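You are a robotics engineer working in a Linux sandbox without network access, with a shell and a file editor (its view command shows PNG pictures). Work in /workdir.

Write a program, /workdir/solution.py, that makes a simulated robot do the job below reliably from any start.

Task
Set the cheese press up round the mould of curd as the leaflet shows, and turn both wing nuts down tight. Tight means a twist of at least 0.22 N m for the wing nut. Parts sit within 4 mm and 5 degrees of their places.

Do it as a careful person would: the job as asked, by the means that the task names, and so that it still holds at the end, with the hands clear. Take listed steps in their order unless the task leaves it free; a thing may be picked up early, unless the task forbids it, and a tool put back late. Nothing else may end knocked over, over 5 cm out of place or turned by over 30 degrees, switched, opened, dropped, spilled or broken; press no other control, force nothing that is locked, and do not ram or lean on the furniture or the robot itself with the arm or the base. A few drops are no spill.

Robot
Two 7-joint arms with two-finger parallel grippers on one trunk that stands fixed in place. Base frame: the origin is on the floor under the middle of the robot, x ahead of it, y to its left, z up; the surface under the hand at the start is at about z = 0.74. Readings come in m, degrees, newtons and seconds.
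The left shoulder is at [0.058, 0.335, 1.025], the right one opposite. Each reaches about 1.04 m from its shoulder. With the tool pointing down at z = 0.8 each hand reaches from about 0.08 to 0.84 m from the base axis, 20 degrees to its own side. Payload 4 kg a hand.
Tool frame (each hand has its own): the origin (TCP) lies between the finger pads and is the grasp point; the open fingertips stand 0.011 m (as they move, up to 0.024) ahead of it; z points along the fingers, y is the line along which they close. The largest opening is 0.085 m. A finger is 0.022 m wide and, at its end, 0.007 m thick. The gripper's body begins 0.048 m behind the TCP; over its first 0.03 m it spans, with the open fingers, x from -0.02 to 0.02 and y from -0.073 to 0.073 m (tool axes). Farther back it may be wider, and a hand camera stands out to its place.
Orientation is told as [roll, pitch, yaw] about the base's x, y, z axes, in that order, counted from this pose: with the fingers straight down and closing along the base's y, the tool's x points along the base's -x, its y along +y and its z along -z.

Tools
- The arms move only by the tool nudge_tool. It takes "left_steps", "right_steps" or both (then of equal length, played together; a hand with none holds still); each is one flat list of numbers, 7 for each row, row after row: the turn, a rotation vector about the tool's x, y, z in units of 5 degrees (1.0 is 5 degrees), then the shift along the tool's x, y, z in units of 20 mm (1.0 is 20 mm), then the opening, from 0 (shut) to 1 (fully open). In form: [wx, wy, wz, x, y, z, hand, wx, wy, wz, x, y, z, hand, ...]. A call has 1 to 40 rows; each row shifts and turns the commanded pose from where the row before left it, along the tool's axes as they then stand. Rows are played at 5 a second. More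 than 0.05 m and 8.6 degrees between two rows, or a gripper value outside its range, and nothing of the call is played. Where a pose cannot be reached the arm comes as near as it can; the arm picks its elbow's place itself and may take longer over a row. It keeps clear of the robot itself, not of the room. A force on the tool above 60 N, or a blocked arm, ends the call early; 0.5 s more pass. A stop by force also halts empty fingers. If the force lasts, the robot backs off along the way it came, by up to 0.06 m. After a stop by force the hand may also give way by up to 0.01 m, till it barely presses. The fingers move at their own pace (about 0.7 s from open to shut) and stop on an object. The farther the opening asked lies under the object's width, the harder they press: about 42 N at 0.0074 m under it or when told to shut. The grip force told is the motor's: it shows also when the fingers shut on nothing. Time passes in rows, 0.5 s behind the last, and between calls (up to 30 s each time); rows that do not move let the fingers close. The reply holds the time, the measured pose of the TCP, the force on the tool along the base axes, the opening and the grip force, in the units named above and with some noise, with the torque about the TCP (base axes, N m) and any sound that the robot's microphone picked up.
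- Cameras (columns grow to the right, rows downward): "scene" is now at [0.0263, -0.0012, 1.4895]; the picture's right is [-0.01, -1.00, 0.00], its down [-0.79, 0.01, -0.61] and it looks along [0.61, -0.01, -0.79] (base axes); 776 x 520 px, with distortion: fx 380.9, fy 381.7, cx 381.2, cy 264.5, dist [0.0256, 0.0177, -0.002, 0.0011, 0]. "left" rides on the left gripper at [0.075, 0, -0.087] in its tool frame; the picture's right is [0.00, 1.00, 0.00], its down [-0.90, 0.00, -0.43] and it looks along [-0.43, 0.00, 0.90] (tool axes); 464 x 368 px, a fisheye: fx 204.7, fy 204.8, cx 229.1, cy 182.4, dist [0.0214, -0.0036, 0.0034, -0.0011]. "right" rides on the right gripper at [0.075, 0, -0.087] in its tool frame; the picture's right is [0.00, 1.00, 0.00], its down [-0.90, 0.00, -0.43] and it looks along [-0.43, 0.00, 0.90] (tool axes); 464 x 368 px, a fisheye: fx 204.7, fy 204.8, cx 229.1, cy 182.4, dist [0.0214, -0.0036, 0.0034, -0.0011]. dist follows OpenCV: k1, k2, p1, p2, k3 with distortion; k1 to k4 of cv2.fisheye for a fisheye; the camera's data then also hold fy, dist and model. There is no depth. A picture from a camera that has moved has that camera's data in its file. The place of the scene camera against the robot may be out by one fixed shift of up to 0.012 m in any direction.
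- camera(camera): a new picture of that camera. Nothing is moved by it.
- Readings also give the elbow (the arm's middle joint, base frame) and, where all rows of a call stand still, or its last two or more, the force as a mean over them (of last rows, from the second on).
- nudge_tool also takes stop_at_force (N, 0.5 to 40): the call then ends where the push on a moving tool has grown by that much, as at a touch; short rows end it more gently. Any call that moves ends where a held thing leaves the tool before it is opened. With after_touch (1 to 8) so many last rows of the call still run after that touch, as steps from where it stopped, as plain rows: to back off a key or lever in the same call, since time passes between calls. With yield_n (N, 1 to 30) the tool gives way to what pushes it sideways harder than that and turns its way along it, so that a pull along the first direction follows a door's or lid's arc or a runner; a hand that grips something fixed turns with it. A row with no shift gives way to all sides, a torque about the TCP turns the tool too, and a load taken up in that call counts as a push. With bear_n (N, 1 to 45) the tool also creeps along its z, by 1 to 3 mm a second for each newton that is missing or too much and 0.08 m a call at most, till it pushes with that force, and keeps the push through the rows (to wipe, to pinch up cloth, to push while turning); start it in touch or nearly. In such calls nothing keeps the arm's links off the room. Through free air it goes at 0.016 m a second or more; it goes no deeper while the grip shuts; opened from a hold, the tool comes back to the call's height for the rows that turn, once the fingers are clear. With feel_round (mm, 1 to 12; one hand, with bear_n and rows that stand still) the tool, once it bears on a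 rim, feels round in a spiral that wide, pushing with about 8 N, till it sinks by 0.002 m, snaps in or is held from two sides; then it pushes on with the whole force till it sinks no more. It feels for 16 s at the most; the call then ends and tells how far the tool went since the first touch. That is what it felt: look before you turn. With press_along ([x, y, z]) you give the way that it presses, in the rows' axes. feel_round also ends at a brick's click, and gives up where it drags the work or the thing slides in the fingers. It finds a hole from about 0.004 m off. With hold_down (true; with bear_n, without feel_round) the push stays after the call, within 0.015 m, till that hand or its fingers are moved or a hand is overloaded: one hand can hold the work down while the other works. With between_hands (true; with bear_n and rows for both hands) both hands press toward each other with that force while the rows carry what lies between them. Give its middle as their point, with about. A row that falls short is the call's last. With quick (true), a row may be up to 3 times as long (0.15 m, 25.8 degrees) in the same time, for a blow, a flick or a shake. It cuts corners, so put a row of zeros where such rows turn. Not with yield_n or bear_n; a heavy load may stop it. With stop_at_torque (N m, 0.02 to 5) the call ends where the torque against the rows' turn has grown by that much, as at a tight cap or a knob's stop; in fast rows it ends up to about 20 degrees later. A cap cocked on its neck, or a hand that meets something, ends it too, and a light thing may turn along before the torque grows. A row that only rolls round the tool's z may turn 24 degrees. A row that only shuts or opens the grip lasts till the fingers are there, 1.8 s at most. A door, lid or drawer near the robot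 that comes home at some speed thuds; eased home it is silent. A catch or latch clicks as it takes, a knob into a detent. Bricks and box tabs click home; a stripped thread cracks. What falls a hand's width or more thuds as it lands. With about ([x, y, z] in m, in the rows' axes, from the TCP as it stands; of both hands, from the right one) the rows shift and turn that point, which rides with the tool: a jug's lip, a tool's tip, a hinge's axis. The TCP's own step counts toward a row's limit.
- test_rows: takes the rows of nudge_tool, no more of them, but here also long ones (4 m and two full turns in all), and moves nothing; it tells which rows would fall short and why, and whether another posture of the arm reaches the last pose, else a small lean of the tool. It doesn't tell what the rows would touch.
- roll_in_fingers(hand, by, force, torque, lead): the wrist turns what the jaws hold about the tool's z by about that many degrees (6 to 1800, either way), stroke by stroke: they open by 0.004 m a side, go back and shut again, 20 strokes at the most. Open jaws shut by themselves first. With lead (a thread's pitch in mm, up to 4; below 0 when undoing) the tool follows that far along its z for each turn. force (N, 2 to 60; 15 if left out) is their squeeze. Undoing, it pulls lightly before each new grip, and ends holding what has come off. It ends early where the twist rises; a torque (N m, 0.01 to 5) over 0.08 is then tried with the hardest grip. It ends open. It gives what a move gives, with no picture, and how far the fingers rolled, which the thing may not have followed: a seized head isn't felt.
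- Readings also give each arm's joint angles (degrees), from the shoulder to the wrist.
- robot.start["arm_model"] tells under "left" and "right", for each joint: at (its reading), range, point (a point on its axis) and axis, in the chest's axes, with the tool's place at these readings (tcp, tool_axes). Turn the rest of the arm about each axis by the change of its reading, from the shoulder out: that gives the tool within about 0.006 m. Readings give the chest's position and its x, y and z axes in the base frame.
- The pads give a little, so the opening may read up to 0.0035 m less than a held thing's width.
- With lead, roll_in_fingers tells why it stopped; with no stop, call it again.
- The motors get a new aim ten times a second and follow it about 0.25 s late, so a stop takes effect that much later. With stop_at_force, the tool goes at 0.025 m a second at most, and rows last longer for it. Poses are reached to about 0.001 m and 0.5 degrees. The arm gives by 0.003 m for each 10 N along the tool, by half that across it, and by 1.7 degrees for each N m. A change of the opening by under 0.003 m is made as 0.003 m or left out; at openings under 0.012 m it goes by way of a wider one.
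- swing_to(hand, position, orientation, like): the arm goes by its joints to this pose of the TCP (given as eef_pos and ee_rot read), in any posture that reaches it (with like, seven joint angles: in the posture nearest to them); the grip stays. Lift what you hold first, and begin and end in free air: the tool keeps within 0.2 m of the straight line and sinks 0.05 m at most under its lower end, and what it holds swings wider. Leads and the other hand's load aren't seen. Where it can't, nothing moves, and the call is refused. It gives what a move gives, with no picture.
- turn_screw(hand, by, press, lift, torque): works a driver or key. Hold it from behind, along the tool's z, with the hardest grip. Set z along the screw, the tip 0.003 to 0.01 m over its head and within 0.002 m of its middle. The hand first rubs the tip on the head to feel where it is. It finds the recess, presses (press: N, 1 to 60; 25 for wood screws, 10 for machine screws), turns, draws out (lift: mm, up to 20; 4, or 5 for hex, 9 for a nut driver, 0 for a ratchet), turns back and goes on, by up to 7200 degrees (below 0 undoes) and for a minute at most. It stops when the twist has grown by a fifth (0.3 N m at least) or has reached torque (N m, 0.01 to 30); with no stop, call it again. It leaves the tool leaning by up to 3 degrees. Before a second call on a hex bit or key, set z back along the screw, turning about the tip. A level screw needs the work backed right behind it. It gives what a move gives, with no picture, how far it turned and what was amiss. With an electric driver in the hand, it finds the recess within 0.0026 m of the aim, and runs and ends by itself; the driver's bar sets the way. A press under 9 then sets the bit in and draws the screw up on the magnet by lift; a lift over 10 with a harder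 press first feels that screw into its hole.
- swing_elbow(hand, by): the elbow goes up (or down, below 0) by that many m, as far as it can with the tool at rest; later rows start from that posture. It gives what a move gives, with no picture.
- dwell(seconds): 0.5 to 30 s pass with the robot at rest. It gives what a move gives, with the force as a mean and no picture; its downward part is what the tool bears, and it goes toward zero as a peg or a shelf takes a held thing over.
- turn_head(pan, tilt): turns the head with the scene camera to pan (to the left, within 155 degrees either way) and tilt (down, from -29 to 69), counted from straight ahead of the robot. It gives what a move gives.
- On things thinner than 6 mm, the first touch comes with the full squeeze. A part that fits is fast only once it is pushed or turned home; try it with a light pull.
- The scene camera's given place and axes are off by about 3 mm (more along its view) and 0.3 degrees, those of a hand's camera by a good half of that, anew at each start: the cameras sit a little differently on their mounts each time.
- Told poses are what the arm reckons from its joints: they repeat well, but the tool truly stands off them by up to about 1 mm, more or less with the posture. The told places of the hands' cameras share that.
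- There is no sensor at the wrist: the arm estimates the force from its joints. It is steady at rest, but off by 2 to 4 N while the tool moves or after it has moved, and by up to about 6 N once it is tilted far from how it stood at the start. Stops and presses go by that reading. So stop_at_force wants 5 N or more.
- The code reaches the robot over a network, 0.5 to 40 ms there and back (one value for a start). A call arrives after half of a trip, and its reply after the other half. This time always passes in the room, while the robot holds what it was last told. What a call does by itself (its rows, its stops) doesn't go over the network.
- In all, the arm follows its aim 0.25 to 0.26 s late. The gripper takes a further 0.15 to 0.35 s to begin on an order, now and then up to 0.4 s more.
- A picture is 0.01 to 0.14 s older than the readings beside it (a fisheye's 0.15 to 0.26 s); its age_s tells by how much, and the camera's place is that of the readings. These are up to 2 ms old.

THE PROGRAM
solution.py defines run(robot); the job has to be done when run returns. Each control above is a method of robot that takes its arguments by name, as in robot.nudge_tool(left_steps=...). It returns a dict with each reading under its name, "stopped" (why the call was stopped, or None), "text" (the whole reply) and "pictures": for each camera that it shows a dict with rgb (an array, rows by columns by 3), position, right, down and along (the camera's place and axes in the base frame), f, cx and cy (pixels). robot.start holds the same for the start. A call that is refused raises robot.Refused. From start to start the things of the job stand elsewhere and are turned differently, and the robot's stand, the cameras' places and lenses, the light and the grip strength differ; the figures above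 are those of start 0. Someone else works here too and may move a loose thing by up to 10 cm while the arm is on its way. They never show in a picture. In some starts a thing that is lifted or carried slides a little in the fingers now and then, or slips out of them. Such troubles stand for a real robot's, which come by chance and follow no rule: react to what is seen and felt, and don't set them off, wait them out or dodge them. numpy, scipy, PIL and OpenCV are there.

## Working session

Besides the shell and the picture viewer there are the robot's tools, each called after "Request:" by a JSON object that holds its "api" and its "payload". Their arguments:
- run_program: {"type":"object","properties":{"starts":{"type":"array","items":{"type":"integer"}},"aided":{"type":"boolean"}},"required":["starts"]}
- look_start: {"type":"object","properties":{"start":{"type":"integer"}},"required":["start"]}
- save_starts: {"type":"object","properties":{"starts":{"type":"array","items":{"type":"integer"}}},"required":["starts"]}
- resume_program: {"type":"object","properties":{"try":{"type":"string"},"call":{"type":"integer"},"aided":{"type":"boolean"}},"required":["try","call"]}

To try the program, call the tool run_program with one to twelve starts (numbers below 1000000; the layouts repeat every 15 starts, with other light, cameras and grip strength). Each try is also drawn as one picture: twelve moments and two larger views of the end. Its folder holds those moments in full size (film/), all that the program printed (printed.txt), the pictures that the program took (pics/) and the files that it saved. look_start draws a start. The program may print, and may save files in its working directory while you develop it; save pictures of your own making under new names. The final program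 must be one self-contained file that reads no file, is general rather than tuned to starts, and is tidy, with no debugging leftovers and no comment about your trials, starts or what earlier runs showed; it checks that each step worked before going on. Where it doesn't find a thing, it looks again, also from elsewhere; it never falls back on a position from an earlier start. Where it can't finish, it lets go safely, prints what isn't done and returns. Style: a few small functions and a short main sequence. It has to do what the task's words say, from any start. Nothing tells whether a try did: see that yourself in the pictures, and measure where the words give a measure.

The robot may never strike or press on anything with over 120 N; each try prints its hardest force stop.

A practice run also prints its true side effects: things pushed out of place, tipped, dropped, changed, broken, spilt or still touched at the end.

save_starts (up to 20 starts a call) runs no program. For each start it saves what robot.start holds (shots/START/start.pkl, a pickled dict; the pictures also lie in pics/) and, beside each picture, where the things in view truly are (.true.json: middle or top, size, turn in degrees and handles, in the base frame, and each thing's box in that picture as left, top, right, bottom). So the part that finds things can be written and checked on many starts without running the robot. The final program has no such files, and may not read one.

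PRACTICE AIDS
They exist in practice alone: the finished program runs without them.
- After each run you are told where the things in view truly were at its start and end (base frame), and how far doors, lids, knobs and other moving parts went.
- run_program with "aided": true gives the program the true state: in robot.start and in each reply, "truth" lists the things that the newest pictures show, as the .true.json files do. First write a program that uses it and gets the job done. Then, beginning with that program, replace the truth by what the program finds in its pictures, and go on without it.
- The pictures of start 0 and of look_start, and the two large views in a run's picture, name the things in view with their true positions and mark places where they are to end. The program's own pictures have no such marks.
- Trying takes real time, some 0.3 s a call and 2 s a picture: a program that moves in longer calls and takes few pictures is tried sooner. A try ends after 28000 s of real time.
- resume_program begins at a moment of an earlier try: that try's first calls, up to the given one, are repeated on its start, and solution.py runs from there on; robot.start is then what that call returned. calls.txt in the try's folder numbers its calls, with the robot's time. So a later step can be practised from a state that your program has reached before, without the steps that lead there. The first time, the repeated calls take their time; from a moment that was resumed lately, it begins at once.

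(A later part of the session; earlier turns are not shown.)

```bash
cd /workdir && ls && wc -l src/* && cat build.sh && cat src/a_head.py src/b_arm.py
```

```text
build.sh
cam.py
dev.py
ed1.py
ed2.py
ed3.py
ed4.py
ed5.py
ed6.py
ed7.py
g2.py
geo.py
lay.py
lib0.py
lib1.py
lib2.py
mont.py
o1.txt
o2.txt
pics
runs
shots
slips.py
sol_029.py
solution.py
src
src_017
src_021
src_026
start0
sub.py
t1.py
t10.py
t11.py
t2.py
t3.py
t4.py
t5.py
t6.py
t7.py
t8.py
t9.py
tbase.py
tcand.py
tchain.py
thandy.py
tints.pkl
tplan.py
u1.py
u10.py
u2.py
u3.py
u4.py
u5.py
u6.py
u7.py
u8.py
u9.py
vw.py
w1.py
w10.py
w11.py
w2.py
w3.py
w4.py
w5.py
w6.py
w7.py
w8.py
w9.py
   81 src/a_head.py
  217 src/b_arm.py
   76 src/c0_outline.py
  189 src/c_parts.py
  178 src/d_view.py
  122 src/e_find.py
  137 src/f_bench.py
  198 src/g_work.py
  120 src/h_nuts.py
  102 src/x_aided.py
   80 src/x_debug.py
   14 src/x_feel.py
   25 src/x_lib.py
   34 src/x_nut.py
   17 src/x_press.py
    6 src/x_survey.py
   27 src/x_test.py
 1623 total
#!/bin/bash
cd /workdir/src
cat a_head.py b_arm.py c0_outline.py c_parts.py d_view.py e_find.py f_bench.py g_work.py h_nuts.py > ../solution.py
for f in "$@"; do cat $f.py >> ../solution.py; done
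python3 -c "exec(open('../solution.py').read())" && wc -l ../solution.py
"""Sets the cheese press up round the mould and turns both wing nuts down tight."""
from contextlib import suppress
from copy import copy
from dataclasses import dataclass, replace
from functools import cached_property
from itertools import product

import cv2
import numpy as np
from scipy import ndimage
from scipy.optimize import least_squares
from scipy.spatial.transform import Rotation

TABLE = 0.74
BOARD = TABLE + 0.030
ROD_TIP = TABLE + 0.196
ROD_SPAN = 0.088
TRAVEL = TABLE + 0.29
LOW_WAYS = TABLE + np.array([0.055, 0.09, 0.15])
SIDE_ROOM = 0.62
UP = np.array([0.0, 0.0, 1.0])


class Trouble(Exception):
    """A step did not work, and may be tried again."""


class Lost(Exception):
    """The job cannot be finished."""


# ---------------------------------------------------------------- geometry

def unit(v):
    return v / np.linalg.norm(v, axis=-1, keepdims=True)


def wrap(degrees):
    return (degrees + 180) % 360 - 180


def level(azimuth):
    a = np.radians(azimuth)
    return np.stack([np.cos(a), np.sin(a), 0 * a], -1)


def azimuth_of(v):
    return np.degrees(np.arctan2(v[1], v[0]))


def pose(position=(0, 0, 0), yaw=0.0, pitch=0.0):
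    cy, sy, cp, sp = (f(np.radians(a)) for a in (yaw, pitch) for f in (np.cos, np.sin))
    return np.array([[cy * cp, -sy, cy * sp, position[0]],
                     [sy * cp, cy, sy * sp, position[1]],
                     [-sp, 0, cp, position[2]],
                     [0, 0, 0, 1]])


def tool_pose(position, heading, tilt):
    """The fingers point down and lean by tilt towards heading; they close level, across it."""
    return pose(position, heading + 180, tilt + 180)


def shifted(frame, by):
    return pose(by) @ frame


def moved(frame, change):
    """A frame shifted and turned by six numbers, in its own axes."""
    step = pose(change[:3])
    step[:3, :3] = Rotation.from_rotvec(change[3:]).as_matrix()
    return frame @ step


def apply(frame, points):
    return np.asarray(points) @ frame[:3, :3].T + frame[:3, 3]


def fingertip(opening):
    """How far the fingertips stand ahead of the TCP."""
    return np.sqrt(0.0575 ** 2 - (opening / 2 - 0.0055) ** 2) - 0.033


# ---------------------------------------------------------------- arms

UPPER_ARM, FOREARM, HAND = 0.4208, 0.3144, 0.3095
DOWN = np.diag([-1.0, 1.0, -1.0])
OPEN = 0.085
SWIVELS = np.radians(np.arange(-60, 61, 10))


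def euler_zyz(m):
    return np.degrees([np.arctan2(m[:, 1, 2], m[:, 0, 2]), np.arccos(np.clip(m[:, 2, 2], -1, 1)),
                       np.arctan2(m[:, 2, 1], -m[:, 2, 0])]).T


def beyond(value, limit, scale):
    return (np.maximum(value - limit, 0) / scale) ** 2


class Arm:
    """One arm: its kinematics, its last readings and the pose that it was last told."""

    def __init__(self, robot, name):
        self.robot, self.name = robot, name
        self.side = 1 if name == 'left' else -1
        self.shoulder = np.array([0.058, 0.335 * self.side, 1.025])
        self.read(robot.start)
        self.aim, self.opening, self.parked = self.pose, OPEN, False
        self.mount_error = mount_error_of(robot.start['pictures'][name], self.pose)

    def read(self, reply):
        self.reply = reply
        self.pose = pose(reply[self.name + '_eef_pos'])
        self.pose[:3, :3] = Rotation.from_euler('xyz', reply[self.name + '_ee_rot'], degrees=True).as_matrix() @ DOWN
        self.joints = np.array(reply[self.name + '_joint angles'])
        self.width = reply[self.name + '_grip_width']
        self.force = np.array(reply[self.name + '_force'])
        self.moment = np.array(reply[self.name + '_moment'])
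        if reply['stopped'] or 'out of reach' in reply['text']:
            self.aim = self.pose
        return reply['stopped']

    def wrist(self, tool):
        return tool[:3, 3] - HAND * tool[:3, 2] - self.shoulder

    def postures(self, tool):
        """Joint angles and elbow places, one for each swivel of the elbow."""
        wrist = self.wrist(tool)
        reach = np.clip(np.linalg.norm(wrist), 0.2, UPPER_ARM + FOREARM - 0.001)
        out = unit(wrist)
        up = unit(UP - out * out[2])
        along = (reach ** 2 + UPPER_ARM ** 2 - FOREARM ** 2) / (2 * reach)
        elbow = along * out + np.sqrt(UPPER_ARM ** 2 - along ** 2) * (
            np.outer(np.cos(SWIVELS), up) + np.outer(np.sin(SWIVELS), self.side * np.cross(up, out)))
        upper, fore = unit(elbow), unit(reach * out - elbow)
        hinge = unit(np.cross(upper, fore))
        first, second = (np.stack([np.cross(hinge, link), hinge, link], -1) for link in (upper, fore))
        bend = np.degrees(np.arccos(np.sum(upper * fore, -1)))
        hand = second.transpose(0, 2, 1) @ tool[:3, :3] @ np.diag([-1, -1, 1])
        signs = [-self.side, 1, self.side, 1, self.side, 1, self.side]
        return np.column_stack([euler_zyz(first), bend, euler_zyz(hand)]) * signs, elbow + self.shoulder

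    def best_posture(self, tool):
        """The easiest posture for a tool pose, and how awkward it is (0 is easy)."""
        (j, elbow), reach = self.postures(tool), np.linalg.norm(self.wrist(tool))
        cost = ((SWIVELS / 0.52) ** 2 + beyond(35, j[:, 5], 10) + beyond(j[:, 5], 100, 5)
                + beyond(abs(j[:, 6]), 110, 15) + beyond(abs(j[:, 4]), 100, 15) + beyond(15, j[:, 1], 8)
                + beyond(j[:, 3], 125, 5) + beyond(abs(j[:, 0]), 80, 20)
                + beyond(elbow[:, 1] * self.side, 0.42, 0.03) + beyond(-tool[1, 3] * self.side, 0.15, 0.03)
                + beyond(reach, 0.70, 0.008) + beyond(reach, 0.725, 0.0004))
        return j[cost.argmin()], cost.min()

    def forward(self, j):
        s = self.side
        upper = Rotation.from_euler('ZYZ', [-s * j[0], j[1], s * j[2]], degrees=True)
        fore = upper * Rotation.from_euler('y', j[3], degrees=True)
        hand = fore * Rotation.from_euler('ZYZ', [s * j[4], j[5], s * j[6] + 180], degrees=True)
        links = UPPER_ARM * upper.apply(UP) + FOREARM * fore.apply(UP) + HAND * hand.apply(UP)
        return moved(pose(self.shoulder + links), np.r_[0, 0, 0, hand.as_rotvec()])

    def lifted(self, tool, height=TRAVEL):
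        """The tool raised to a height, set upright and drawn in as far as the wrist and the arm's reach need."""
        tool = shifted(tool, UP * max(0.0, height - tool[2, 3]))
        while abs(tool[2, 0]) > 0.1 and self.best_posture(tool)[0][5] > 108:
            tool = tool @ pose(pitch=-3 * np.sign(tool[2, 0]))
        while np.linalg.norm(self.wrist(tool)) > 0.71:
            tool = shifted(tool, -0.005 * level(azimuth_of(self.wrist(tool))))
        return tool

    def coordinates(self, tool):
        """Position, heading and tilt, the heading counted on from the line of the arm."""
        line = azimuth_of(tool[:3, 3] - self.shoulder)
        heading = line + wrap(azimuth_of(tool[:3, 1]) + 90 - line)
        return np.r_[tool[:3, 3], heading, np.degrees(np.arctan2(tool[:3, 2] @ level(heading), -tool[2, 2]))]

    def route(self, start, end, height, depth=4):
        """Splits a joint move between two (coordinates, joints) until it stays near the straight line."""
        middle, joints = (start[0] + end[0]) / 2, (start[1] + end[1]) / 2
        tool = self.lifted(tool_pose(middle[:3], *middle[3:]), height)
        off = self.forward(joints) - tool
        near = np.linalg.norm(off[:, 3]) < (height - TABLE) / 5 and off[2, 3] > -0.015
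        if not depth or (near and np.linalg.norm(off[2, :3]) < 0.11):
            return [end]
        j = self.postures(tool)[0]
        j = np.vstack([j, wrap(j * [1, -1, 1, 1, 1, 1, 1] + [180, 0, 180, 0, 0, 0, 0])])
        j = np.vstack([j, wrap(j * [1, 1, 1, 1, 1, -1, 1] + [0, 0, 0, 0, 180, 0, 180])])
        cost = np.sum((j - joints) ** 2, 1) + 1e5 * ((abs(j[:, 5]) > 115) | (abs(j).max(1) > 173))
        half = np.r_[tool[:3, 3], middle[3:]], j[cost.argmin()]
        return self.route(start, half, height, depth - 1) + self.route(half, end, height, depth - 1)

    def swing(self, tool, joints):
        turn = Rotation.from_matrix(tool[:3, :3] @ DOWN).as_euler('xyz', degrees=True)
        try:
            reply = self.robot.swing_to(hand=self.name, position=tool[:3, 3].tolist(), orientation=turn.tolist(),
                                        like=joints.tolist())
        except self.robot.Refused:
            return self.move(tool)
        self.aim = tool
        if self.read(reply):
            raise Trouble(f'the {self.name} arm was stopped on its way')

    def rise(self, height=TRAVEL):
        """Goes straight up to a height, slowly at first."""
        if self.aim[2, 3] < min(ROD_TIP + 0.03, height - 0.02):
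            self.move(shifted(self.aim, UP * 0.04), step=0.015)
        if self.aim[2, 3] < height - 0.02:
            self.move(self.lifted(self.aim, height))

    def passes(self, stops, obstacles):
        """Whether the hand stays clear on its way through some (coordinates, joints)."""
        joints = [self.joints] + [joints for _, joints in stops]
        tools = [self.forward(j) for a, b in zip(joints, joints[1:]) for j in np.linspace(a, b, 6)]
        return all(tool[2, 3] > TABLE + 0.035 and crowding(tool, 0.06, obstacles) < 0.1 for tool in tools)

    def travel(self, tool, obstacles=None):
        """Goes up, over and down to a pose: at travel height, or as low as given obstacles allow."""
        self.parked = False
        for height in [TRAVEL] if obstacles is None else [*LOW_WAYS, TRAVEL]:
            self.rise(height)
            over = self.lifted(tool, height)
            start = self.coordinates(self.aim), self.joints
            stops = self.route(start, (self.coordinates(over), self.best_posture(over)[0]), height)
            if height == TRAVEL or self.passes(stops, obstacles):
                break
        for place, joints in stops:
            self.swing(tool_pose(place[:3], *place[3:]), joints)
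        self.move(tool, step=0.025)

    def park(self):
        if not self.parked:
            self.travel(tool_pose([0.36, 0.42 * self.side, TRAVEL], 15 * self.side, 0))
            self.parked = True

    def play(self, rows, **stops):
        steps = {self.name + '_steps': [float(v) for row in rows for v in [*row, self.opening / OPEN]]}
        return self.read(self.robot.nudge_tool(**steps, **stops))

    def move(self, tool, step=0.04, **stops):
        """Goes straight to a pose. Tells whether it was stopped, which is trouble unless a stop was asked for."""
        axes, shift = self.aim[:3, :3], tool[:3, 3] - self.aim[:3, 3]
        spin = Rotation.from_matrix(axes.T @ tool[:3, :3]).as_rotvec(degrees=True)
        count = int(np.clip(np.ceil(max(np.linalg.norm(shift) / step, np.linalg.norm(spin) / 8)), 1, 40))
        turned = Rotation.from_rotvec(np.outer(np.arange(count) / count, spin), degrees=True)
        self.aim = tool
        stopped = self.play([np.r_[spin / 5, s / 0.02] / count for s in turned.inv().apply(axes.T @ shift)], **stops)
        if stopped and not stops:
            raise Trouble(f'the {self.name} arm was {stopped}')
        return stopped

    def roll(self, degrees, step, **stops):
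        """Turns about the tool's z; tells whether it was stopped."""
        count = int(np.clip(np.ceil(abs(degrees) / step), 1, 40))
        self.aim = self.aim @ pose(yaw=degrees)
        return self.play([[0, 0, degrees / count / 5, 0, 0, 0]] * count, **stops)

    def settle(self, tool):
        """Goes to a pose and takes out what the joints leave over."""
        self.move(tool, step=0.015)
        for _ in range(3):
            shift = tool[:3, 3] - self.pose[:3, 3]
            turn = Rotation.from_matrix(self.pose[:3, :3].T @ tool[:3, :3]).as_rotvec()
            if np.linalg.norm(shift[:2]) < 0.0003 and np.linalg.norm(turn) < 0.004:
                break
            self.move(shifted(moved(self.aim, np.r_[0, 0, 0, 0.8 * turn]), 0.8 * shift))

    def lower(self, height):
        """Goes gently down to a height or to a touch, which it feels for twice. Gives how far short it ends."""
        end, touch = shifted(self.aim, UP * (height - self.pose[2, 3])), np.inf
        while self.move(end, step=0.002, stop_at_force=6) and self.pose[2, 3] < touch - 0.002:
            touch = self.pose[2, 3]
        return self.pose[2, 3] - height

    def feel_round(self):
        """Bears down lightly and feels round in a small spiral, until what is held sinks."""
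        self.play(np.zeros((2, 6)), bear_n=9, feel_round=3, press_along=(-self.pose[2, :3]).tolist())
        self.aim = self.pose

    def grip(self, opening):
        self.opening = opening
        self.play([np.zeros(6)])

    def has(self, kind):
        return self.opening == 0 and self.width > 0.001 and abs(self.width - kind.width) < kind.leeway

    def is_empty(self):
        if self.opening == 0:
            self.grip(0)
        return self.opening > 0 or self.width < 0.0015

    def rest(self):
        self.read(self.robot.dwell(seconds=0.6))

    def look(self):
        self.rest()
        view = View(self.robot.camera(camera=self.name)['pictures'][self.name], self.pose, self.mount_error)
        view.hide_hand(self.width)
        return view
```

```bash
cd /workdir && cat src/g_work.py src/h_nuts.py
```

```text
# ---------------------------------------------------------------- moving parts

SEATED = 0.0025         # a part that ends less than this above its seat is home
IN_PLACE = 0.0028


def nearest_spin(part, frame):
    return max(spins(part.frame, part.kind.symmetry), key=lambda spun: spun[:, 0] @ frame[:, 0])


def look_closely(bench, part, kind, arm, tool):
    """Gives the part as seen from a pose near it, unless it has been moved."""
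    bench.make_way(arm)
    arm.opening = min(OPEN, part.kind.width + part.kind.gap + 0.02)
    arm.travel(tool)
    seen = bench.find_again(part, kind, arm.look())
    return seen if seen and np.linalg.norm(seen.place - part.place) < 0.012 else None


def look_down(bench, part, kind):
    return look_closely(bench, part, kind, *overlook(bench.arms, part.place, bench.obstacles(part)))


def approach(bench, kind):
    """Brings a hand over a part, and follows the part if it has been moved. Gives it with a plan for it."""
    for _ in range(6):
        part = bench.locate(kind)
        if part.kind is kind:
            plan = bench.plan(part)
            seen = look_closely(bench, part, kind, plan.arm, hover(plan.source @ plan.hold))
            if seen and seen.kind is kind and nearest_spin(seen, plan.source)[:, 0] @ plan.source[:, 0] > 0.98:
                return seen, replace(plan, source=nearest_spin(seen, plan.source))
            continue
        seen = look_down(bench, part, kind)
        if seen and seen.kind is not kind:
            plan = bench.plan(seen)
            bench.make_way(plan.arm)
            plan.arm.travel(shifted(plan.source @ plan.hold, UP * 0.06))
            return seen, plan
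    raise Trouble(f'the {kind.name} is not where it was seen')


def pick_up(bench, plan, frame):
    arm, kind, tool = plan.arm, plan.kind, frame @ plan.hold
    bench.in_hand, arm.opening = plan, kind.width + kind.gap
    arm.move(shifted(tool, UP * 0.035), step=0.015)
    if arm.lower(tool[2, 3]) > 0.003:
        raise Trouble(f'something is in the way beside the {kind.name}')
    if kind not in ORDER:
        arm.settle(tool)
    arm.grip(0)
    if not arm.has(kind):
        let_go(bench)
        raise Trouble(f'the fingers missed the {kind.name}')
    arm.rise(TRAVEL if kind in ORDER else LOW_WAYS[0])


def let_go(bench):
    plan, bench.in_hand = bench.in_hand, None
    plan.arm.grip(min(OPEN, max(plan.arm.width, plan.kind.width) + 0.010))
    plan.arm.rise()


def set_down(bench, frame):
    """Sets the held part on the table."""
    arm, tool = bench.in_hand.arm, frame @ bench.in_hand.hold
    arm.travel(shifted(tool, UP * 0.03), bench.obstacles())
    arm.lower(tool[2, 3] - 0.001)
    let_go(bench)


def put_back(bench):
    """Empties the hand after trouble."""
    plan = bench.in_hand
    if plan and plan.arm.is_empty():
        let_go(bench)
    elif plan:
        set_down(bench, plan.source)


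def sight(bench, plan):
    """Looks at the held part and at its place; gives the tool's pose that brings the one to the other."""
    arm, kind = plan.arm, plan.kind
    view = arm.look()
    if not arm.has(kind):
        raise Trouble(f'the {kind.name} slipped out of the fingers')
    held, _ = fit_held(view, kind, plan.hold)
    view = view.without([Part(kind, held)])
    plan.goal = bench.sight_base(view) @ plan.goal
    tool = plan.goal @ np.linalg.inv(held) @ arm.pose
    if kind.entry == ROD_TIP:
        rod = min(bench.rods(), key=lambda rod: np.linalg.norm(rod.place - view.centre))
        tip, match = fit(view, ROD.outline, rod.frame, (0.002, 0.002, 0), [0.0007, 0.0007, 0, 0, 0, 0])
        tool = shifted(tool, (tip[:3, 3] - rod.place) * (match > 0.5))
    return tool


def work_in(arm, height, feel):
    """Lowers the held part; where it strikes, may feel round for the rod. Tells whether it is home."""
    short = arm.lower(height)
    for _ in range(4 * feel):
        if short > SEATED:
            arm.feel_round()
            short = arm.lower(height)
    return short <= SEATED


def insert(bench, plan):
    """Brings the held part into its place."""
    arm, kind = plan.arm, plan.kind
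    depth = kind.entry - kind.seat
    arm.travel(arm.lifted(lookout(kind, plan.goal, plan.hold)))
    tool = sight(bench, plan)
    for _ in range(4):
        arm.move(lookout(kind, plan.goal, np.linalg.inv(plan.goal) @ tool), step=0.015)
        tool = sight(bench, plan)
        arm.move(shifted(tool, UP * (depth + 0.012)), step=0.015)
        arm.settle(shifted(tool, UP * (depth + 0.005)))
        home = work_in(arm, tool[2, 3] + 0.001, feel=kind.entry == ROD_TIP)
        if not arm.has(kind):
            raise Trouble(f'the {kind.name} slipped out of the fingers')
        if home:
            return
        arm.move(shifted(arm.aim, UP * (tool[2, 3] + depth + 0.012 - arm.aim[2, 3])), step=0.004)
    raise Trouble(f'the {kind.name} does not go into its place')


def inspect(bench, plan, least):
    """Looks down on the part that was let go; gives its frame."""
    arm, kind = plan.arm, plan.kind
    arm.opening = OPEN
    arm.move(arm.lifted(shifted(arm.aim, (plan.goal[:3, 3] - apply(arm.aim, CAMERA)) * [1, 1, 0])))
    view = arm.look()
    yaws = np.arange(-6, 7) * (5 if kind is NUT else 1) if kind.length else [0]
    frame, match = fit_flat(view, Part(kind, plan.goal), 0.008, yaws)
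    if match < least:
        raise Trouble(f'the {kind.name} is not to be seen in its place')
    plan.goal = bench.sight_base(view.without([Part(kind, frame)])) @ plan.goal
    return frame


def deliver(bench, plan):
    """Leaves the held part in its place and gives its frame. One that slips out right above may land there too."""
    least = 0.28
    try:
        insert(bench, plan)
    except Trouble:
        if not plan.arm.is_empty() or np.linalg.norm((plan.goal @ plan.hold - plan.arm.pose)[:2, 3]) > 0.012:
            raise
        least = 0.42
    let_go(bench)
    return inspect(bench, plan, least)


def mount(bench, plan):
    """Sets the held part on the press; one that is not held in place by a rod is set again if it sits askew."""
    for last in (False, False, True):
        frame = deliver(bench, plan)
        if last or plan.kind.entry == ROD_TIP or np.linalg.norm((frame - plan.goal)[:2, 3]) < IN_PLACE:
            return bench.placed.append(Part(plan.kind, np.linalg.inv(bench.base) @ frame))
        plan.arm.move(plan.arm.lifted(frame @ plan.hold))
        pick_up(bench, plan, frame)


def left_in(frame, part, kind):
    """A part as it is after it has been set down in a frame, where it may have been stood up."""
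    if frame[2, 2] > 0.5:
        return Part(part.kind, frame)
    return Part(kind, pose([*apply(frame, UP * kind.radius)[:2], TABLE], azimuth_of(frame[:, 1])))


def install(bench, kind):
    """Fetches one part of a kind and sets it on the press, after standing it up or bringing it nearer if need be."""
    for _ in range(5):
        part, plan = approach(bench, kind)
        pick_up(bench, plan, plan.source)
        bench.loose.remove(part)
        if plan.kind is kind:
            return mount(bench, plan)
        set_down(bench, plan.goal)
        bench.loose.append(left_in(plan.goal, part, kind))
    raise Trouble(f'the {kind.name} does not stay standing')


def persist(step, bench, *arguments):
    """Does a step, and after trouble does it again from empty hands."""
    for left in reversed(range(10)):
        try:
            put_back(bench)
            if bench.stale:
                bench.survey(VANTAGES[left % len(VANTAGES)])
            return step(bench, *arguments)
        except Trouble as trouble:
            if not left:
                raise Lost(trouble) from trouble
            print(f'Trying again: {trouble}.')


# ---------------------------------------------------------------- turning the nuts

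FORK = 0.022            # the fingers stand this far apart to drive the wings
PLAY = 39               # degrees by which the wings then lag the hand
STROKE = 180 + PLAY
TIGHT = 0.38            # N m, with room for the error of the arm's estimate
FREE_STROKES = 10       # the thread is free for at least so many half turns


def fork_pose(bench, nut):
    """The arm that turns a nut, and its tool's pose in the middle of a stroke."""
    middle = np.r_[apply(bench.base, [np.sign(nut.place[0]) * ROD_SPAN, 0, 0])[:2], NUT.seat + 0.008]
    choices = []
    for arm in bench.arms:
        for lean in (0, 3, 6, 8, 10, 12):
            tool = tool_pose(middle, azimuth_of(middle - arm.shoulder), lean) @ pose([0, 0, 0.009 - fingertip(FORK)])
            choices.append((arm.best_posture(tool)[1] + lean ** 2 / 4, arm, tool))
    return min(choices, key=lambda choice: choice[0])[1:]


def turned(tool, since):
    return (azimuth_of((np.linalg.inv(since) @ tool)[:, 0]) + 30) % 360 - 30


def twist(arm, tool):
    """Turns on to a pose and gives the twist on the nut: by how much the hand's torque drops as the fingers open."""
    for _ in range(3):
        if not arm.roll(turned(tool, arm.aim), 1.5):
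            break
    arm.rest()
    loaded = arm.moment[2]
    arm.grip(FORK + 0.012)
    arm.rest()
    return loaded - arm.moment[2]


def pull_tight(arm):
    """Turns on by small steps as long as the nut resists; tells whether it is tight."""
    stop = arm.aim
    for further in (1, 2.5, 4, 5.5, 7):
        felt = twist(arm, stop @ pose(yaw=further))
        if felt > TIGHT:
            return True
        arm.roll(-6, 3)
        arm.grip(FORK)
        if further > 1 and felt < 0.13:
            break
    return False


def stroke(arm, start, quick):
    """Turns to the end of a stroke, or until the nut is tight, which it tells."""
    pace, limit = (15, 0.7) if quick else (1.5, 0.27)
    for _ in range(16):
        left = STROKE - turned(arm.aim, start)
        if left > 1 and arm.roll(min(left, 40 * pace), pace, stop_at_torque=limit) and pull_tight(arm):
            return True
    return False


def turn_nut(bench, nut, quick):
    """Turns a nut quickly along its free thread, or else slowly until it is tight. Gives how far it went."""
    arm, middle = fork_pose(bench, nut)
    bench.make_way(arm)
    arm.opening = 0.055
    arm.travel(shifted(middle, UP * 0.04))
    middle = bench.sight_base(arm.look()) @ middle
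    start = middle @ pose(yaw=-STROKE / 2)
    arm.move(shifted(middle, UP * 0.04))
    arm.roll(azimuth_of((np.linalg.inv(start) @ bench.base @ nut.frame)[:, 0]) % 180 - STROKE / 2, 23)
    arm.settle(shifted(arm.aim, -UP * 0.03))
    if arm.lower(middle[2, 3]) > 0.003:
        raise Trouble('the fingers do not get round a wing nut')
    total = 0.0
    for count in range(FREE_STROKES if quick else 20):
        if count:
            arm.roll(-turned(arm.aim, start), 23)
            arm.settle(start)
        arm.grip(FORK)
        begun = turned(arm.aim, start)
        tight = stroke(arm, start, quick)
        total += turned(arm.aim, start) - begun - PLAY
        arm.grip(0.055)
        if tight:
            break
    nut.frame = pose(nut.place, azimuth_of((np.linalg.inv(bench.base) @ arm.pose @ pose(yaw=-PLAY))[:, 0]))
    arm.rise()
    if not quick and not tight:
        raise Lost('a wing nut does not get tight')
    return total


def tighten(bench):
    """Runs both nuts down, then tightens them in turn until neither gives."""
    nuts = [part for part in bench.placed if part.kind is NUT]
    for nut in nuts:
        persist(turn_nut, bench, nut, True)
    for turn in range(7):
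        if persist(turn_nut, bench, nuts[(turn + 1) % 2], False) < 30 and turn:
            return
    raise Lost('the wing nuts keep giving')


def run(robot):
    bench = Bench(robot)
    steps = [kind for kind in ORDER for _ in range(kind.count)]
    try:
        for kind in steps:
            persist(install, bench, kind)
        tighten(bench)
        print('The press is set up and both wing nuts are tight.')
    except (Lost, robot.Refused) as failure:
        undone = [f'placing the {kind.name}' for kind in steps[len(bench.placed):]] + ['tightening the wing nuts']
        print(f'Stopped because {failure}. Not done: {", ".join(undone)}.')
    finally:
        with suppress(Trouble, robot.Refused):
            put_back(bench)
            bench.make_way()
```

```bash
cd /workdir && cat src/c_parts.py src/f_bench.py
```

```text
# ---------------------------------------------------------------- parts and plans

@dataclass(eq=False)
class Kind:
    """A sort of part. Its frame lies in the middle of its foot, x along its length."""
    name: str
    outline: np.ndarray
    radius: float
    height: float
    tint: tuple = None          # log red/green, log green/blue and log brightness, against the table; None is steel
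    count: int = 1
    length: float = 0.0         # half the length of a part that is not round
    symmetry: int = 15          # a turn by so many degrees changes nothing
    seat: float = 0.0           # the height of its foot in the finished press
    entry: float = ROD_TIP      # the height at which its foot would strike something if it came down amiss
    width: float = 0.0          # what the fingers close on
    across: float = 0.0         # the same crosswise, for a part that may have to be brought nearer
    leeway: float = 0.004       # by how much a good grip may differ from the width
    bite: float = 0.0012        # the height of the fingertips over its foot
    gap: float = 0.020          # how much wider the fingers open
    grips: tuple = ((0, 0),)
    heading: int = 0            # the way that the fingers lean, in its frame
    tilts: tuple = (25, 12, 37, 48)
    least: float = 0.38         # the least score of a true sighting
    stood: np.ndarray = None    # for a part on its side: its frame when it has been stood up on the origin


@dataclass(eq=False)
class Part:
    kind: Kind
    frame: np.ndarray
    score: float = 1.0

    @property
    def place(self):
        return self.frame[:3, 3]


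def on_side(kind):
    """A round part that has fallen over."""
    half, radius = kind.height / 2, kind.radius
    return Kind(kind.name, rectangle(half, radius, radius, 0.0015), max(half, radius), 2 * radius, symmetry=180,
                width=kind.width, across=kind.height, bite=0.0015, tilts=(-30, -38, 0, 25, 40),
                stood=pose([0, 0, max(half, 0.011)], 0, -90) @ pose([0, 0, -radius]))


BASE = Kind('press base', BOARD_OUTLINE, 0.080, 0.030, (0.26, 0.30, 0.45), length=0.115, symmetry=180, least=0.33)
ROD = Kind('rod', ring(0.0032, ROD_TIP - TABLE), 0.005, ROD_TIP - TABLE)
DISH = Kind('whey dish', DISH_OUTLINE, 0.064, 0.020, (-0.51, -0.48, -0.1),
            seat=BOARD, entry=BOARD + 0.012, width=0.003, bite=0.009, gap=0.013,
            grips=((0, 0.0622), (0, -0.0622)), tilts=(15, 28, 40))
MOULD = Kind('cheese mould', cup(0.0482, 0.0455, 0.060), 0.048, 0.060, (0.07, 0.18, 0.6),
             seat=BOARD + 0.004, entry=BOARD + 0.020, width=0.003, bite=0.042, gap=0.016,
             grips=((0, 0.0467), (0, -0.0467)), tilts=(15, 28, 40))
DISC = Kind('pressing disc', drum(0.0442, 0.008, ring(0.0093, 0.031)), 0.044, 0.031, (0.17, 0.68, 0.5),
            seat=BOARD + 0.038, entry=BOARD + 0.064, width=0.020, bite=0.013)
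BLOCK = Kind('pusher block', drum(0.0205, 0.036), 0.021, 0.036, (0.97, 0.24, -0.5),
             seat=BOARD + 0.048, entry=BOARD + 0.069, width=0.041, bite=0.012)
WOOD_BAR = Kind('wooden bar', bar(0.0336, 0.018), 0.017, 0.018, (0.32, 0.19, -0.25), length=0.108, symmetry=180,
                seat=BOARD + 0.084, width=0.034, bite=0.003, tilts=(20, 10), least=0.32)
SPRING = Kind('spring', SPRING_OUTLINE, 0.0095, 0.032, (-0.54, 0.49, -0.85), count=2,
              seat=BOARD + 0.102, width=0.019, bite=0.012, least=0.3)
METAL_BAR = Kind('metal bar', bar(0.0273, 0.010), 0.014, 0.010, length=0.108, symmetry=180,
                 seat=BOARD + 0.134, width=0.028, tilts=(20, 10, 30))
COLLAR = Kind('brass collar', COLLAR_OUTLINE, 0.0105, 0.009, (0.27, 0.7, -0.3), count=2,
              seat=BOARD + 0.144, width=0.021)
NUT = Kind('wing nut', NUT_OUTLINE, 0.0083, 0.022, count=2, length=0.021, symmetry=180,
           seat=BOARD + 0.160, width=0.0166, across=0.041, bite=0.002, tilts=(20, 10, 30))
ORDER = [DISH, MOULD, DISC, BLOCK, WOOD_BAR, SPRING, METAL_BAR, COLLAR, NUT]
LYING_NUT = replace(on_side(NUT), outline=LYING_NUT_OUTLINE, radius=0.021, symmetry=360, width=0.042,
                    across=0.016, bite=-0.0012, gap=0.016, grips=((0.003, 0),))
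LYING = {SPRING: [replace(on_side(SPRING), outline=LYING_SPRING_OUTLINE)], COLLAR: [on_side(COLLAR)],
         NUT: [LYING_NUT, replace(LYING_NUT, outline=TIPPED_NUT_OUTLINE)]}

AWKWARD, IMPOSSIBLE = 14, 300       # costs of a plan
CAMERA = [0.075, 0, -0.087]
FINGER = np.array([[0.006, 0.004, -0.005, 0.005], [-0.006, 0.004, -0.005, 0.005],
                   [0.0, 0.009, -0.025, 0.012], [0.0, 0.018, -0.050, 0.015]])
BODY = np.array([[0, 0.05, -0.068, 0.022], [0, -0.05, -0.068, 0.022], [0, 0, -0.07, 0.024], [0, 0, -0.11, 0.042],
                 [0, 0, -0.16, 0.047], [0, 0, -0.21, 0.047], [0, 0, -0.26, 0.047], [0, 0, -0.31, 0.05],
                 [0.075, 0, -0.10, 0.026], [0.05, 0.025, -0.165, 0.03], [0.05, -0.025, -0.165, 0.03]])


def hold_at(point, heading, tilt, width):
    """The tool over a point, with the fingers' lowest corner at the point's height."""
    tool, lean = tool_pose([0, 0, 0], heading, tilt), np.sin(np.radians(tilt))
    end = apply(tool, [-0.014 * lean, 0, fingertip(width)])
    return shifted(tool, point + UP * (0.011 - 0.014 * abs(lean)) * abs(lean) - end)


def holds(kind):
    """The ways to hold a part, as tool poses in its frame; the favoured ones come first."""
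    leans = [(kind.heading, tilt) for tilt in kind.tilts]
    if kind.stood is not None:
        leans = [(180, 60), (180, 52)] + leans + [(180, tilt) for tilt in (0, 25, 40)]
    return [(hold_at(np.array([*grip, kind.bite]), heading, tilt, kind.width), 0.4 * rank + heading % 180 / 10)
            for rank, (heading, tilt) in enumerate(leans) for grip in kind.grips]


def fetching(kind):
    """A kind as it may be held only to be brought nearer: from any side, and with the hand leaning far out."""
    lengthwise = replace(kind, gap=0.024, tilts=(25, 0, 40, 55), stood=None)
    crosswise = replace(lengthwise, width=kind.across, leeway=0.008, bite=0.003, grips=((0, 0),))
    return [replace(way, heading=heading) for way, heading in zip([lengthwise, crosswise] * 2, (0, 90, 180, 270))]


def spins(frame, step):
    return [frame @ pose(yaw=yaw) for yaw in range(0, 360, step)]


def posts(part):
    """A part as upright cylinders: rows of x, y, radius, top."""
    kind = part.kind
    end = max(kind.length - kind.radius, 0)
    return [[*apply(part.frame, [x, 0, 0])[:2], kind.radius, part.place[2] + kind.height]
            for x in np.linspace(-end, end, 1 + 2 * int(end / 0.012))]


def bulk(part):
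    """Points whose hull holds a part."""
    points = part.kind.outline[:, 0]
    return apply(part.frame, np.vstack([points, points * [1, 1, 0]]))


def lookout(kind, goal, hold):
    """The tool's pose for the last look at a part's place; for a rod, with the camera over its tip."""
    ahead, aside = apply(hold, CAMERA)[0], (0, 0)
    if kind.length > 0.05:
        aside = ROD_SPAN - ahead, np.copysign(kind.radius + 0.011, -goal[0, 1])
    elif kind.entry == ROD_TIP:
        aside = -max(ahead, kind.radius + 0.018, kind.length + 0.014), 0
    return goal @ pose([*aside, kind.entry + 0.012 - kind.seat]) @ hold


def hover(tool):
    """From where the hand's camera sees what the tool is about to take."""
    return shifted(tool @ pose([0, 0, -0.04]), UP * 0.04)


def crowding(tool, opening, obstacles):
    """How near the hand comes to the obstacles and the table (0 is well clear)."""
    finger = FINGER + [0, opening / 2, fingertip(opening), 0]
    balls = np.vstack([BODY, finger, finger * [1, -1, 1, 1]])
    centres = apply(tool, balls[:, :3])
    aside = np.linalg.norm(centres[:, None, :2] - obstacles[:, :2], axis=-1) - obstacles[:, 2]
    clear = np.hypot(np.maximum(aside, 0), np.maximum(centres[:, 2:] - obstacles[:, 3], 0)).min(1)
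    clear[:len(BODY)] = np.minimum(clear, centres[:, 2] - TABLE)[:len(BODY)]
    return beyond(0.014, clear - balls[:, 3], 0.004).sum()


def overlook(arms, place, obstacles):
    """The arm and its tool's pose for a look straight down on a place."""
    choices = [(arm, hover(tool_pose(place + UP * 0.02, heading, 25))) for arm in arms for heading in range(0, 360, 30)]
    return min(choices, key=lambda c: crowding(c[1], OPEN, obstacles) + c[0].best_posture(c[1])[1])


@dataclass
class Plan:
    """How a part is moved: the hold is the tool's pose in the part's frame."""
    cost: float
    kind: Kind
    arm: Arm
    hold: np.ndarray
    source: np.ndarray
    goal: np.ndarray


def end_cost(arm, kind, hold, frame, opening, obstacles):
    """How awkward or cramped it is to take or leave a part in a frame."""
    others = obstacles[(np.linalg.norm(obstacles[:, :2] - frame[:2, 3], axis=1) > 0.006)
                       & (obstacles[:, 3] > frame[2, 3] + 0.002)]
    before = lookout(kind, frame, hold) if frame[2, 3] > BOARD - 0.001 else shifted(frame @ hold, UP * 0.03)
    return max(crowding(tool, opening, others) + arm.best_posture(tool)[1] for tool in (frame @ hold, before))


def plan_move(arms, kinds, frame, goals, obstacles):
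    """Chooses the arm, the hold and the turn of a part at both ends."""
    best = Plan(IMPOSSIBLE, *[None] * 5)
    for arm, kind in product(arms, kinds):
        sources = spins(frame, kind.symmetry)
        for hold, liking in holds(kind):
            take = [liking + end_cost(arm, kind, hold, end, kind.width + kind.gap, obstacles) for end in sources]
            if goals and min(take) < best.cost:
                put = [end_cost(arm, kind, hold, end, kind.width + 0.008, obstacles) for end in goals]
                if min(take) + min(put) < best.cost:
                    best = Plan(min(take) + min(put), kind, arm, hold, sources[np.argmin(take)], goals[np.argmin(put)])
    return best


# ---------------------------------------------------------------- what is known of the table

VANTAGES = [(-0.09, 0.23), (-0.05, 0.38), (0.03, 0.12), (-0.15, 0.08)]


class Bench:
    """The press, the loose parts and whatever else stands there. Placed parts are kept in the base's frame."""

    def __init__(self, robot):
        self.robot = robot
        self.arms = [Arm(robot, 'left'), Arm(robot, 'right')]
        self.base, self.in_hand, self.stale = None, None, False
        self.loose, self.placed, self.clutter = [], [], np.zeros((0, 4))

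    def make_way(self, working=None):
        for arm in self.arms:
            if arm is not working:
                arm.park()

    def rods(self):
        return [Part(ROD, self.base @ pose([x, 0, 0])) for x in (ROD_SPAN, -ROD_SPAN)]

    def stack(self):
        return [Part(part.kind, self.base @ part.frame) for part in self.placed]

    def obstacles(self, leaving=None):
        parts = [Part(BASE, self.base), *self.rods(), *self.stack(), *self.loose]
        corners = [[*apply(self.base, [sx * x, sy * y, 0])[:2], radius, top] for sx in (1, -1) for sy in (1, -1)
                   for x, y, radius, top in ((0.095, 0.06, 0.024, BOARD), (0.049, 0.049, 0.003, DISH.entry))]
        walls = [[x, self.base[1, 3] + side * (SIDE_ROOM + 0.1), 0.1, 2.0]
                 for x in np.arange(0.2, 1.1, 0.05) for side in (1, -1)]
        return np.vstack([*(posts(part) for part in parts if part is not leaving), corners, walls, self.clutter])

    def chart(self, view, known=()):
        middle = [0.6, 0] if self.base is None else self.base[:2, 3]
        return Chart(view, (abs(CELLS[..., :2] - middle) < [0.2, 0.5]).all(-1), known)

    def press(self):
        return [Part(BASE, self.base), *self.rods(), *self.stack()]

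    def find_base(self, views):
        """Searches for the base; of its two like ends, keeps the one that it was known by."""
        found = find([self.chart(view) for view in views], BASE)
        if found:
            end = [0, 1, 0, 0] if self.base is None else self.base[:, 0]
            self.base = max(spins(found.frame, 180), key=lambda frame: frame[:, 0] @ end)
        return found

    def sight_base(self, view):
        """Corrects the base's place, if enough of it is in view; gives the correction."""
        view, before = view.without(self.stack()), self.base
        if view.shows(BASE.outline, before) > 0.25:
            frame, match = fit_flat(view, Part(BASE, before), 0.007, np.arange(-3, 3.1))
            if match < 0.45:
                self.stale = True
                raise Trouble('the base is not where it was')
            self.base = frame
        return self.base @ np.linalg.inv(before)

    def survey(self, vantage):
        """Finds the base and all loose parts, with the head's camera and both hands'."""
        for arm in self.arms:
            arm.opening = OPEN
        self.make_way()
        scene = View(self.robot.camera(camera='scene')['pictures']['scene'])
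        rough = self.find_base([scene])
        middle = [0.6, 0] if self.base is None else self.base[:2, 3]
        views = []
        for arm in self.arms:
            place = [middle[0] + vantage[0], middle[1] + vantage[1] * arm.side, TRAVEL + 0.02]
            arm.travel(arm.lifted(tool_pose(place, 0, 25)))
            views.append(arm.look())
            arm.park()
        exact = self.find_base(views)
        if self.base is None:
            return
        if rough and exact:
            scene.centre = scene.centre + exact.place - rough.place
        charts = [self.chart(view, self.press()) for view in (scene, *views)]
        self.loose, self.stale = [], False
        for kind in ORDER:
            for _ in range(kind.count - sum(part.kind is kind for part in self.placed)):
                part = find(charts, kind)
                if part:
                    self.loose.append(part)
                    for chart in charts:
                        chart.claim(part)
        self.clutter = charts[0].tall_things(self.base)

    def locate(self, kind):
        """A loose part of a kind; surveys the table from one vantage after another until there is one."""
        for vantage in [*VANTAGES, None]:
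            parts = [part for part in self.loose if part.kind.name == kind.name]
            if parts:
                return max(parts, key=lambda part: part.score)
            if vantage:
                self.survey(vantage)
        raise Lost(f'no {kind.name} is to be seen')

    def find_again(self, part, kind, view):
        """Looks for a part from close by, and notes where it is now."""
        self.loose.remove(part)
        seen = find([self.chart(view, self.press() + self.loose)], kind, part)
        if seen:
            self.loose.append(seen)
        return seen

    def seats(self, kind):
        """The frames in which a part may next be set on the press."""
        free = [x for x in ((ROD_SPAN, -ROD_SPAN) if kind.count == 2 else (0,))
                if not any(part.kind is kind and part.place[0] * x > 0 for part in self.placed)]
        return [frame for x in free
                for frame in spins(self.base @ pose([x, 0, kind.seat - TABLE]), 180 if kind.length > 0.05 else 15)]

    def plan(self, part):
        """Plans a part's way to the press, or stands it up if it is on its side, or else takes it to a handy place."""
        obstacles, kind = self.obstacles(part), part.kind
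        goals = self.seats(kind) if kind in ORDER else [frame @ kind.stood for frame in spins(pose(part.place), 15)]
        plan = plan_move(self.arms, [kind], part.frame, goals, obstacles)
        if plan.cost > AWKWARD and kind.across:
            detour = plan_move(self.arms, fetching(kind), part.frame, self.handy_places(obstacles), obstacles)
            plan = detour if detour.cost + AWKWARD < plan.cost else plan
        if plan.cost >= IMPOSSIBLE:
            self.loose.remove(part)
            raise Trouble(f'the {kind.name} is out of reach')
        return plan

    def handy_places(self, obstacles):
        """Free places beside the press, in line with the nearer shoulder, from which a part is easily taken."""
        frames, middle = [], self.base[:3, 3]
        for (x, turn), y in product([(0.70, 0), (0.64, 0), (0.58, 0), (0.57, 180)], (0.25, 0.32, -0.25, -0.32)):
            place = middle + [np.clip(x - middle[0], -0.14, 0.12), y, 0]
            if min(np.linalg.norm(obstacles[:, :2] - place[:2], axis=1) - obstacles[:, 2]) > 0.06:
                frames.append(pose(place, azimuth_of(self.arms[int(y < 0)].shoulder - place) + turn))
        return frames
```

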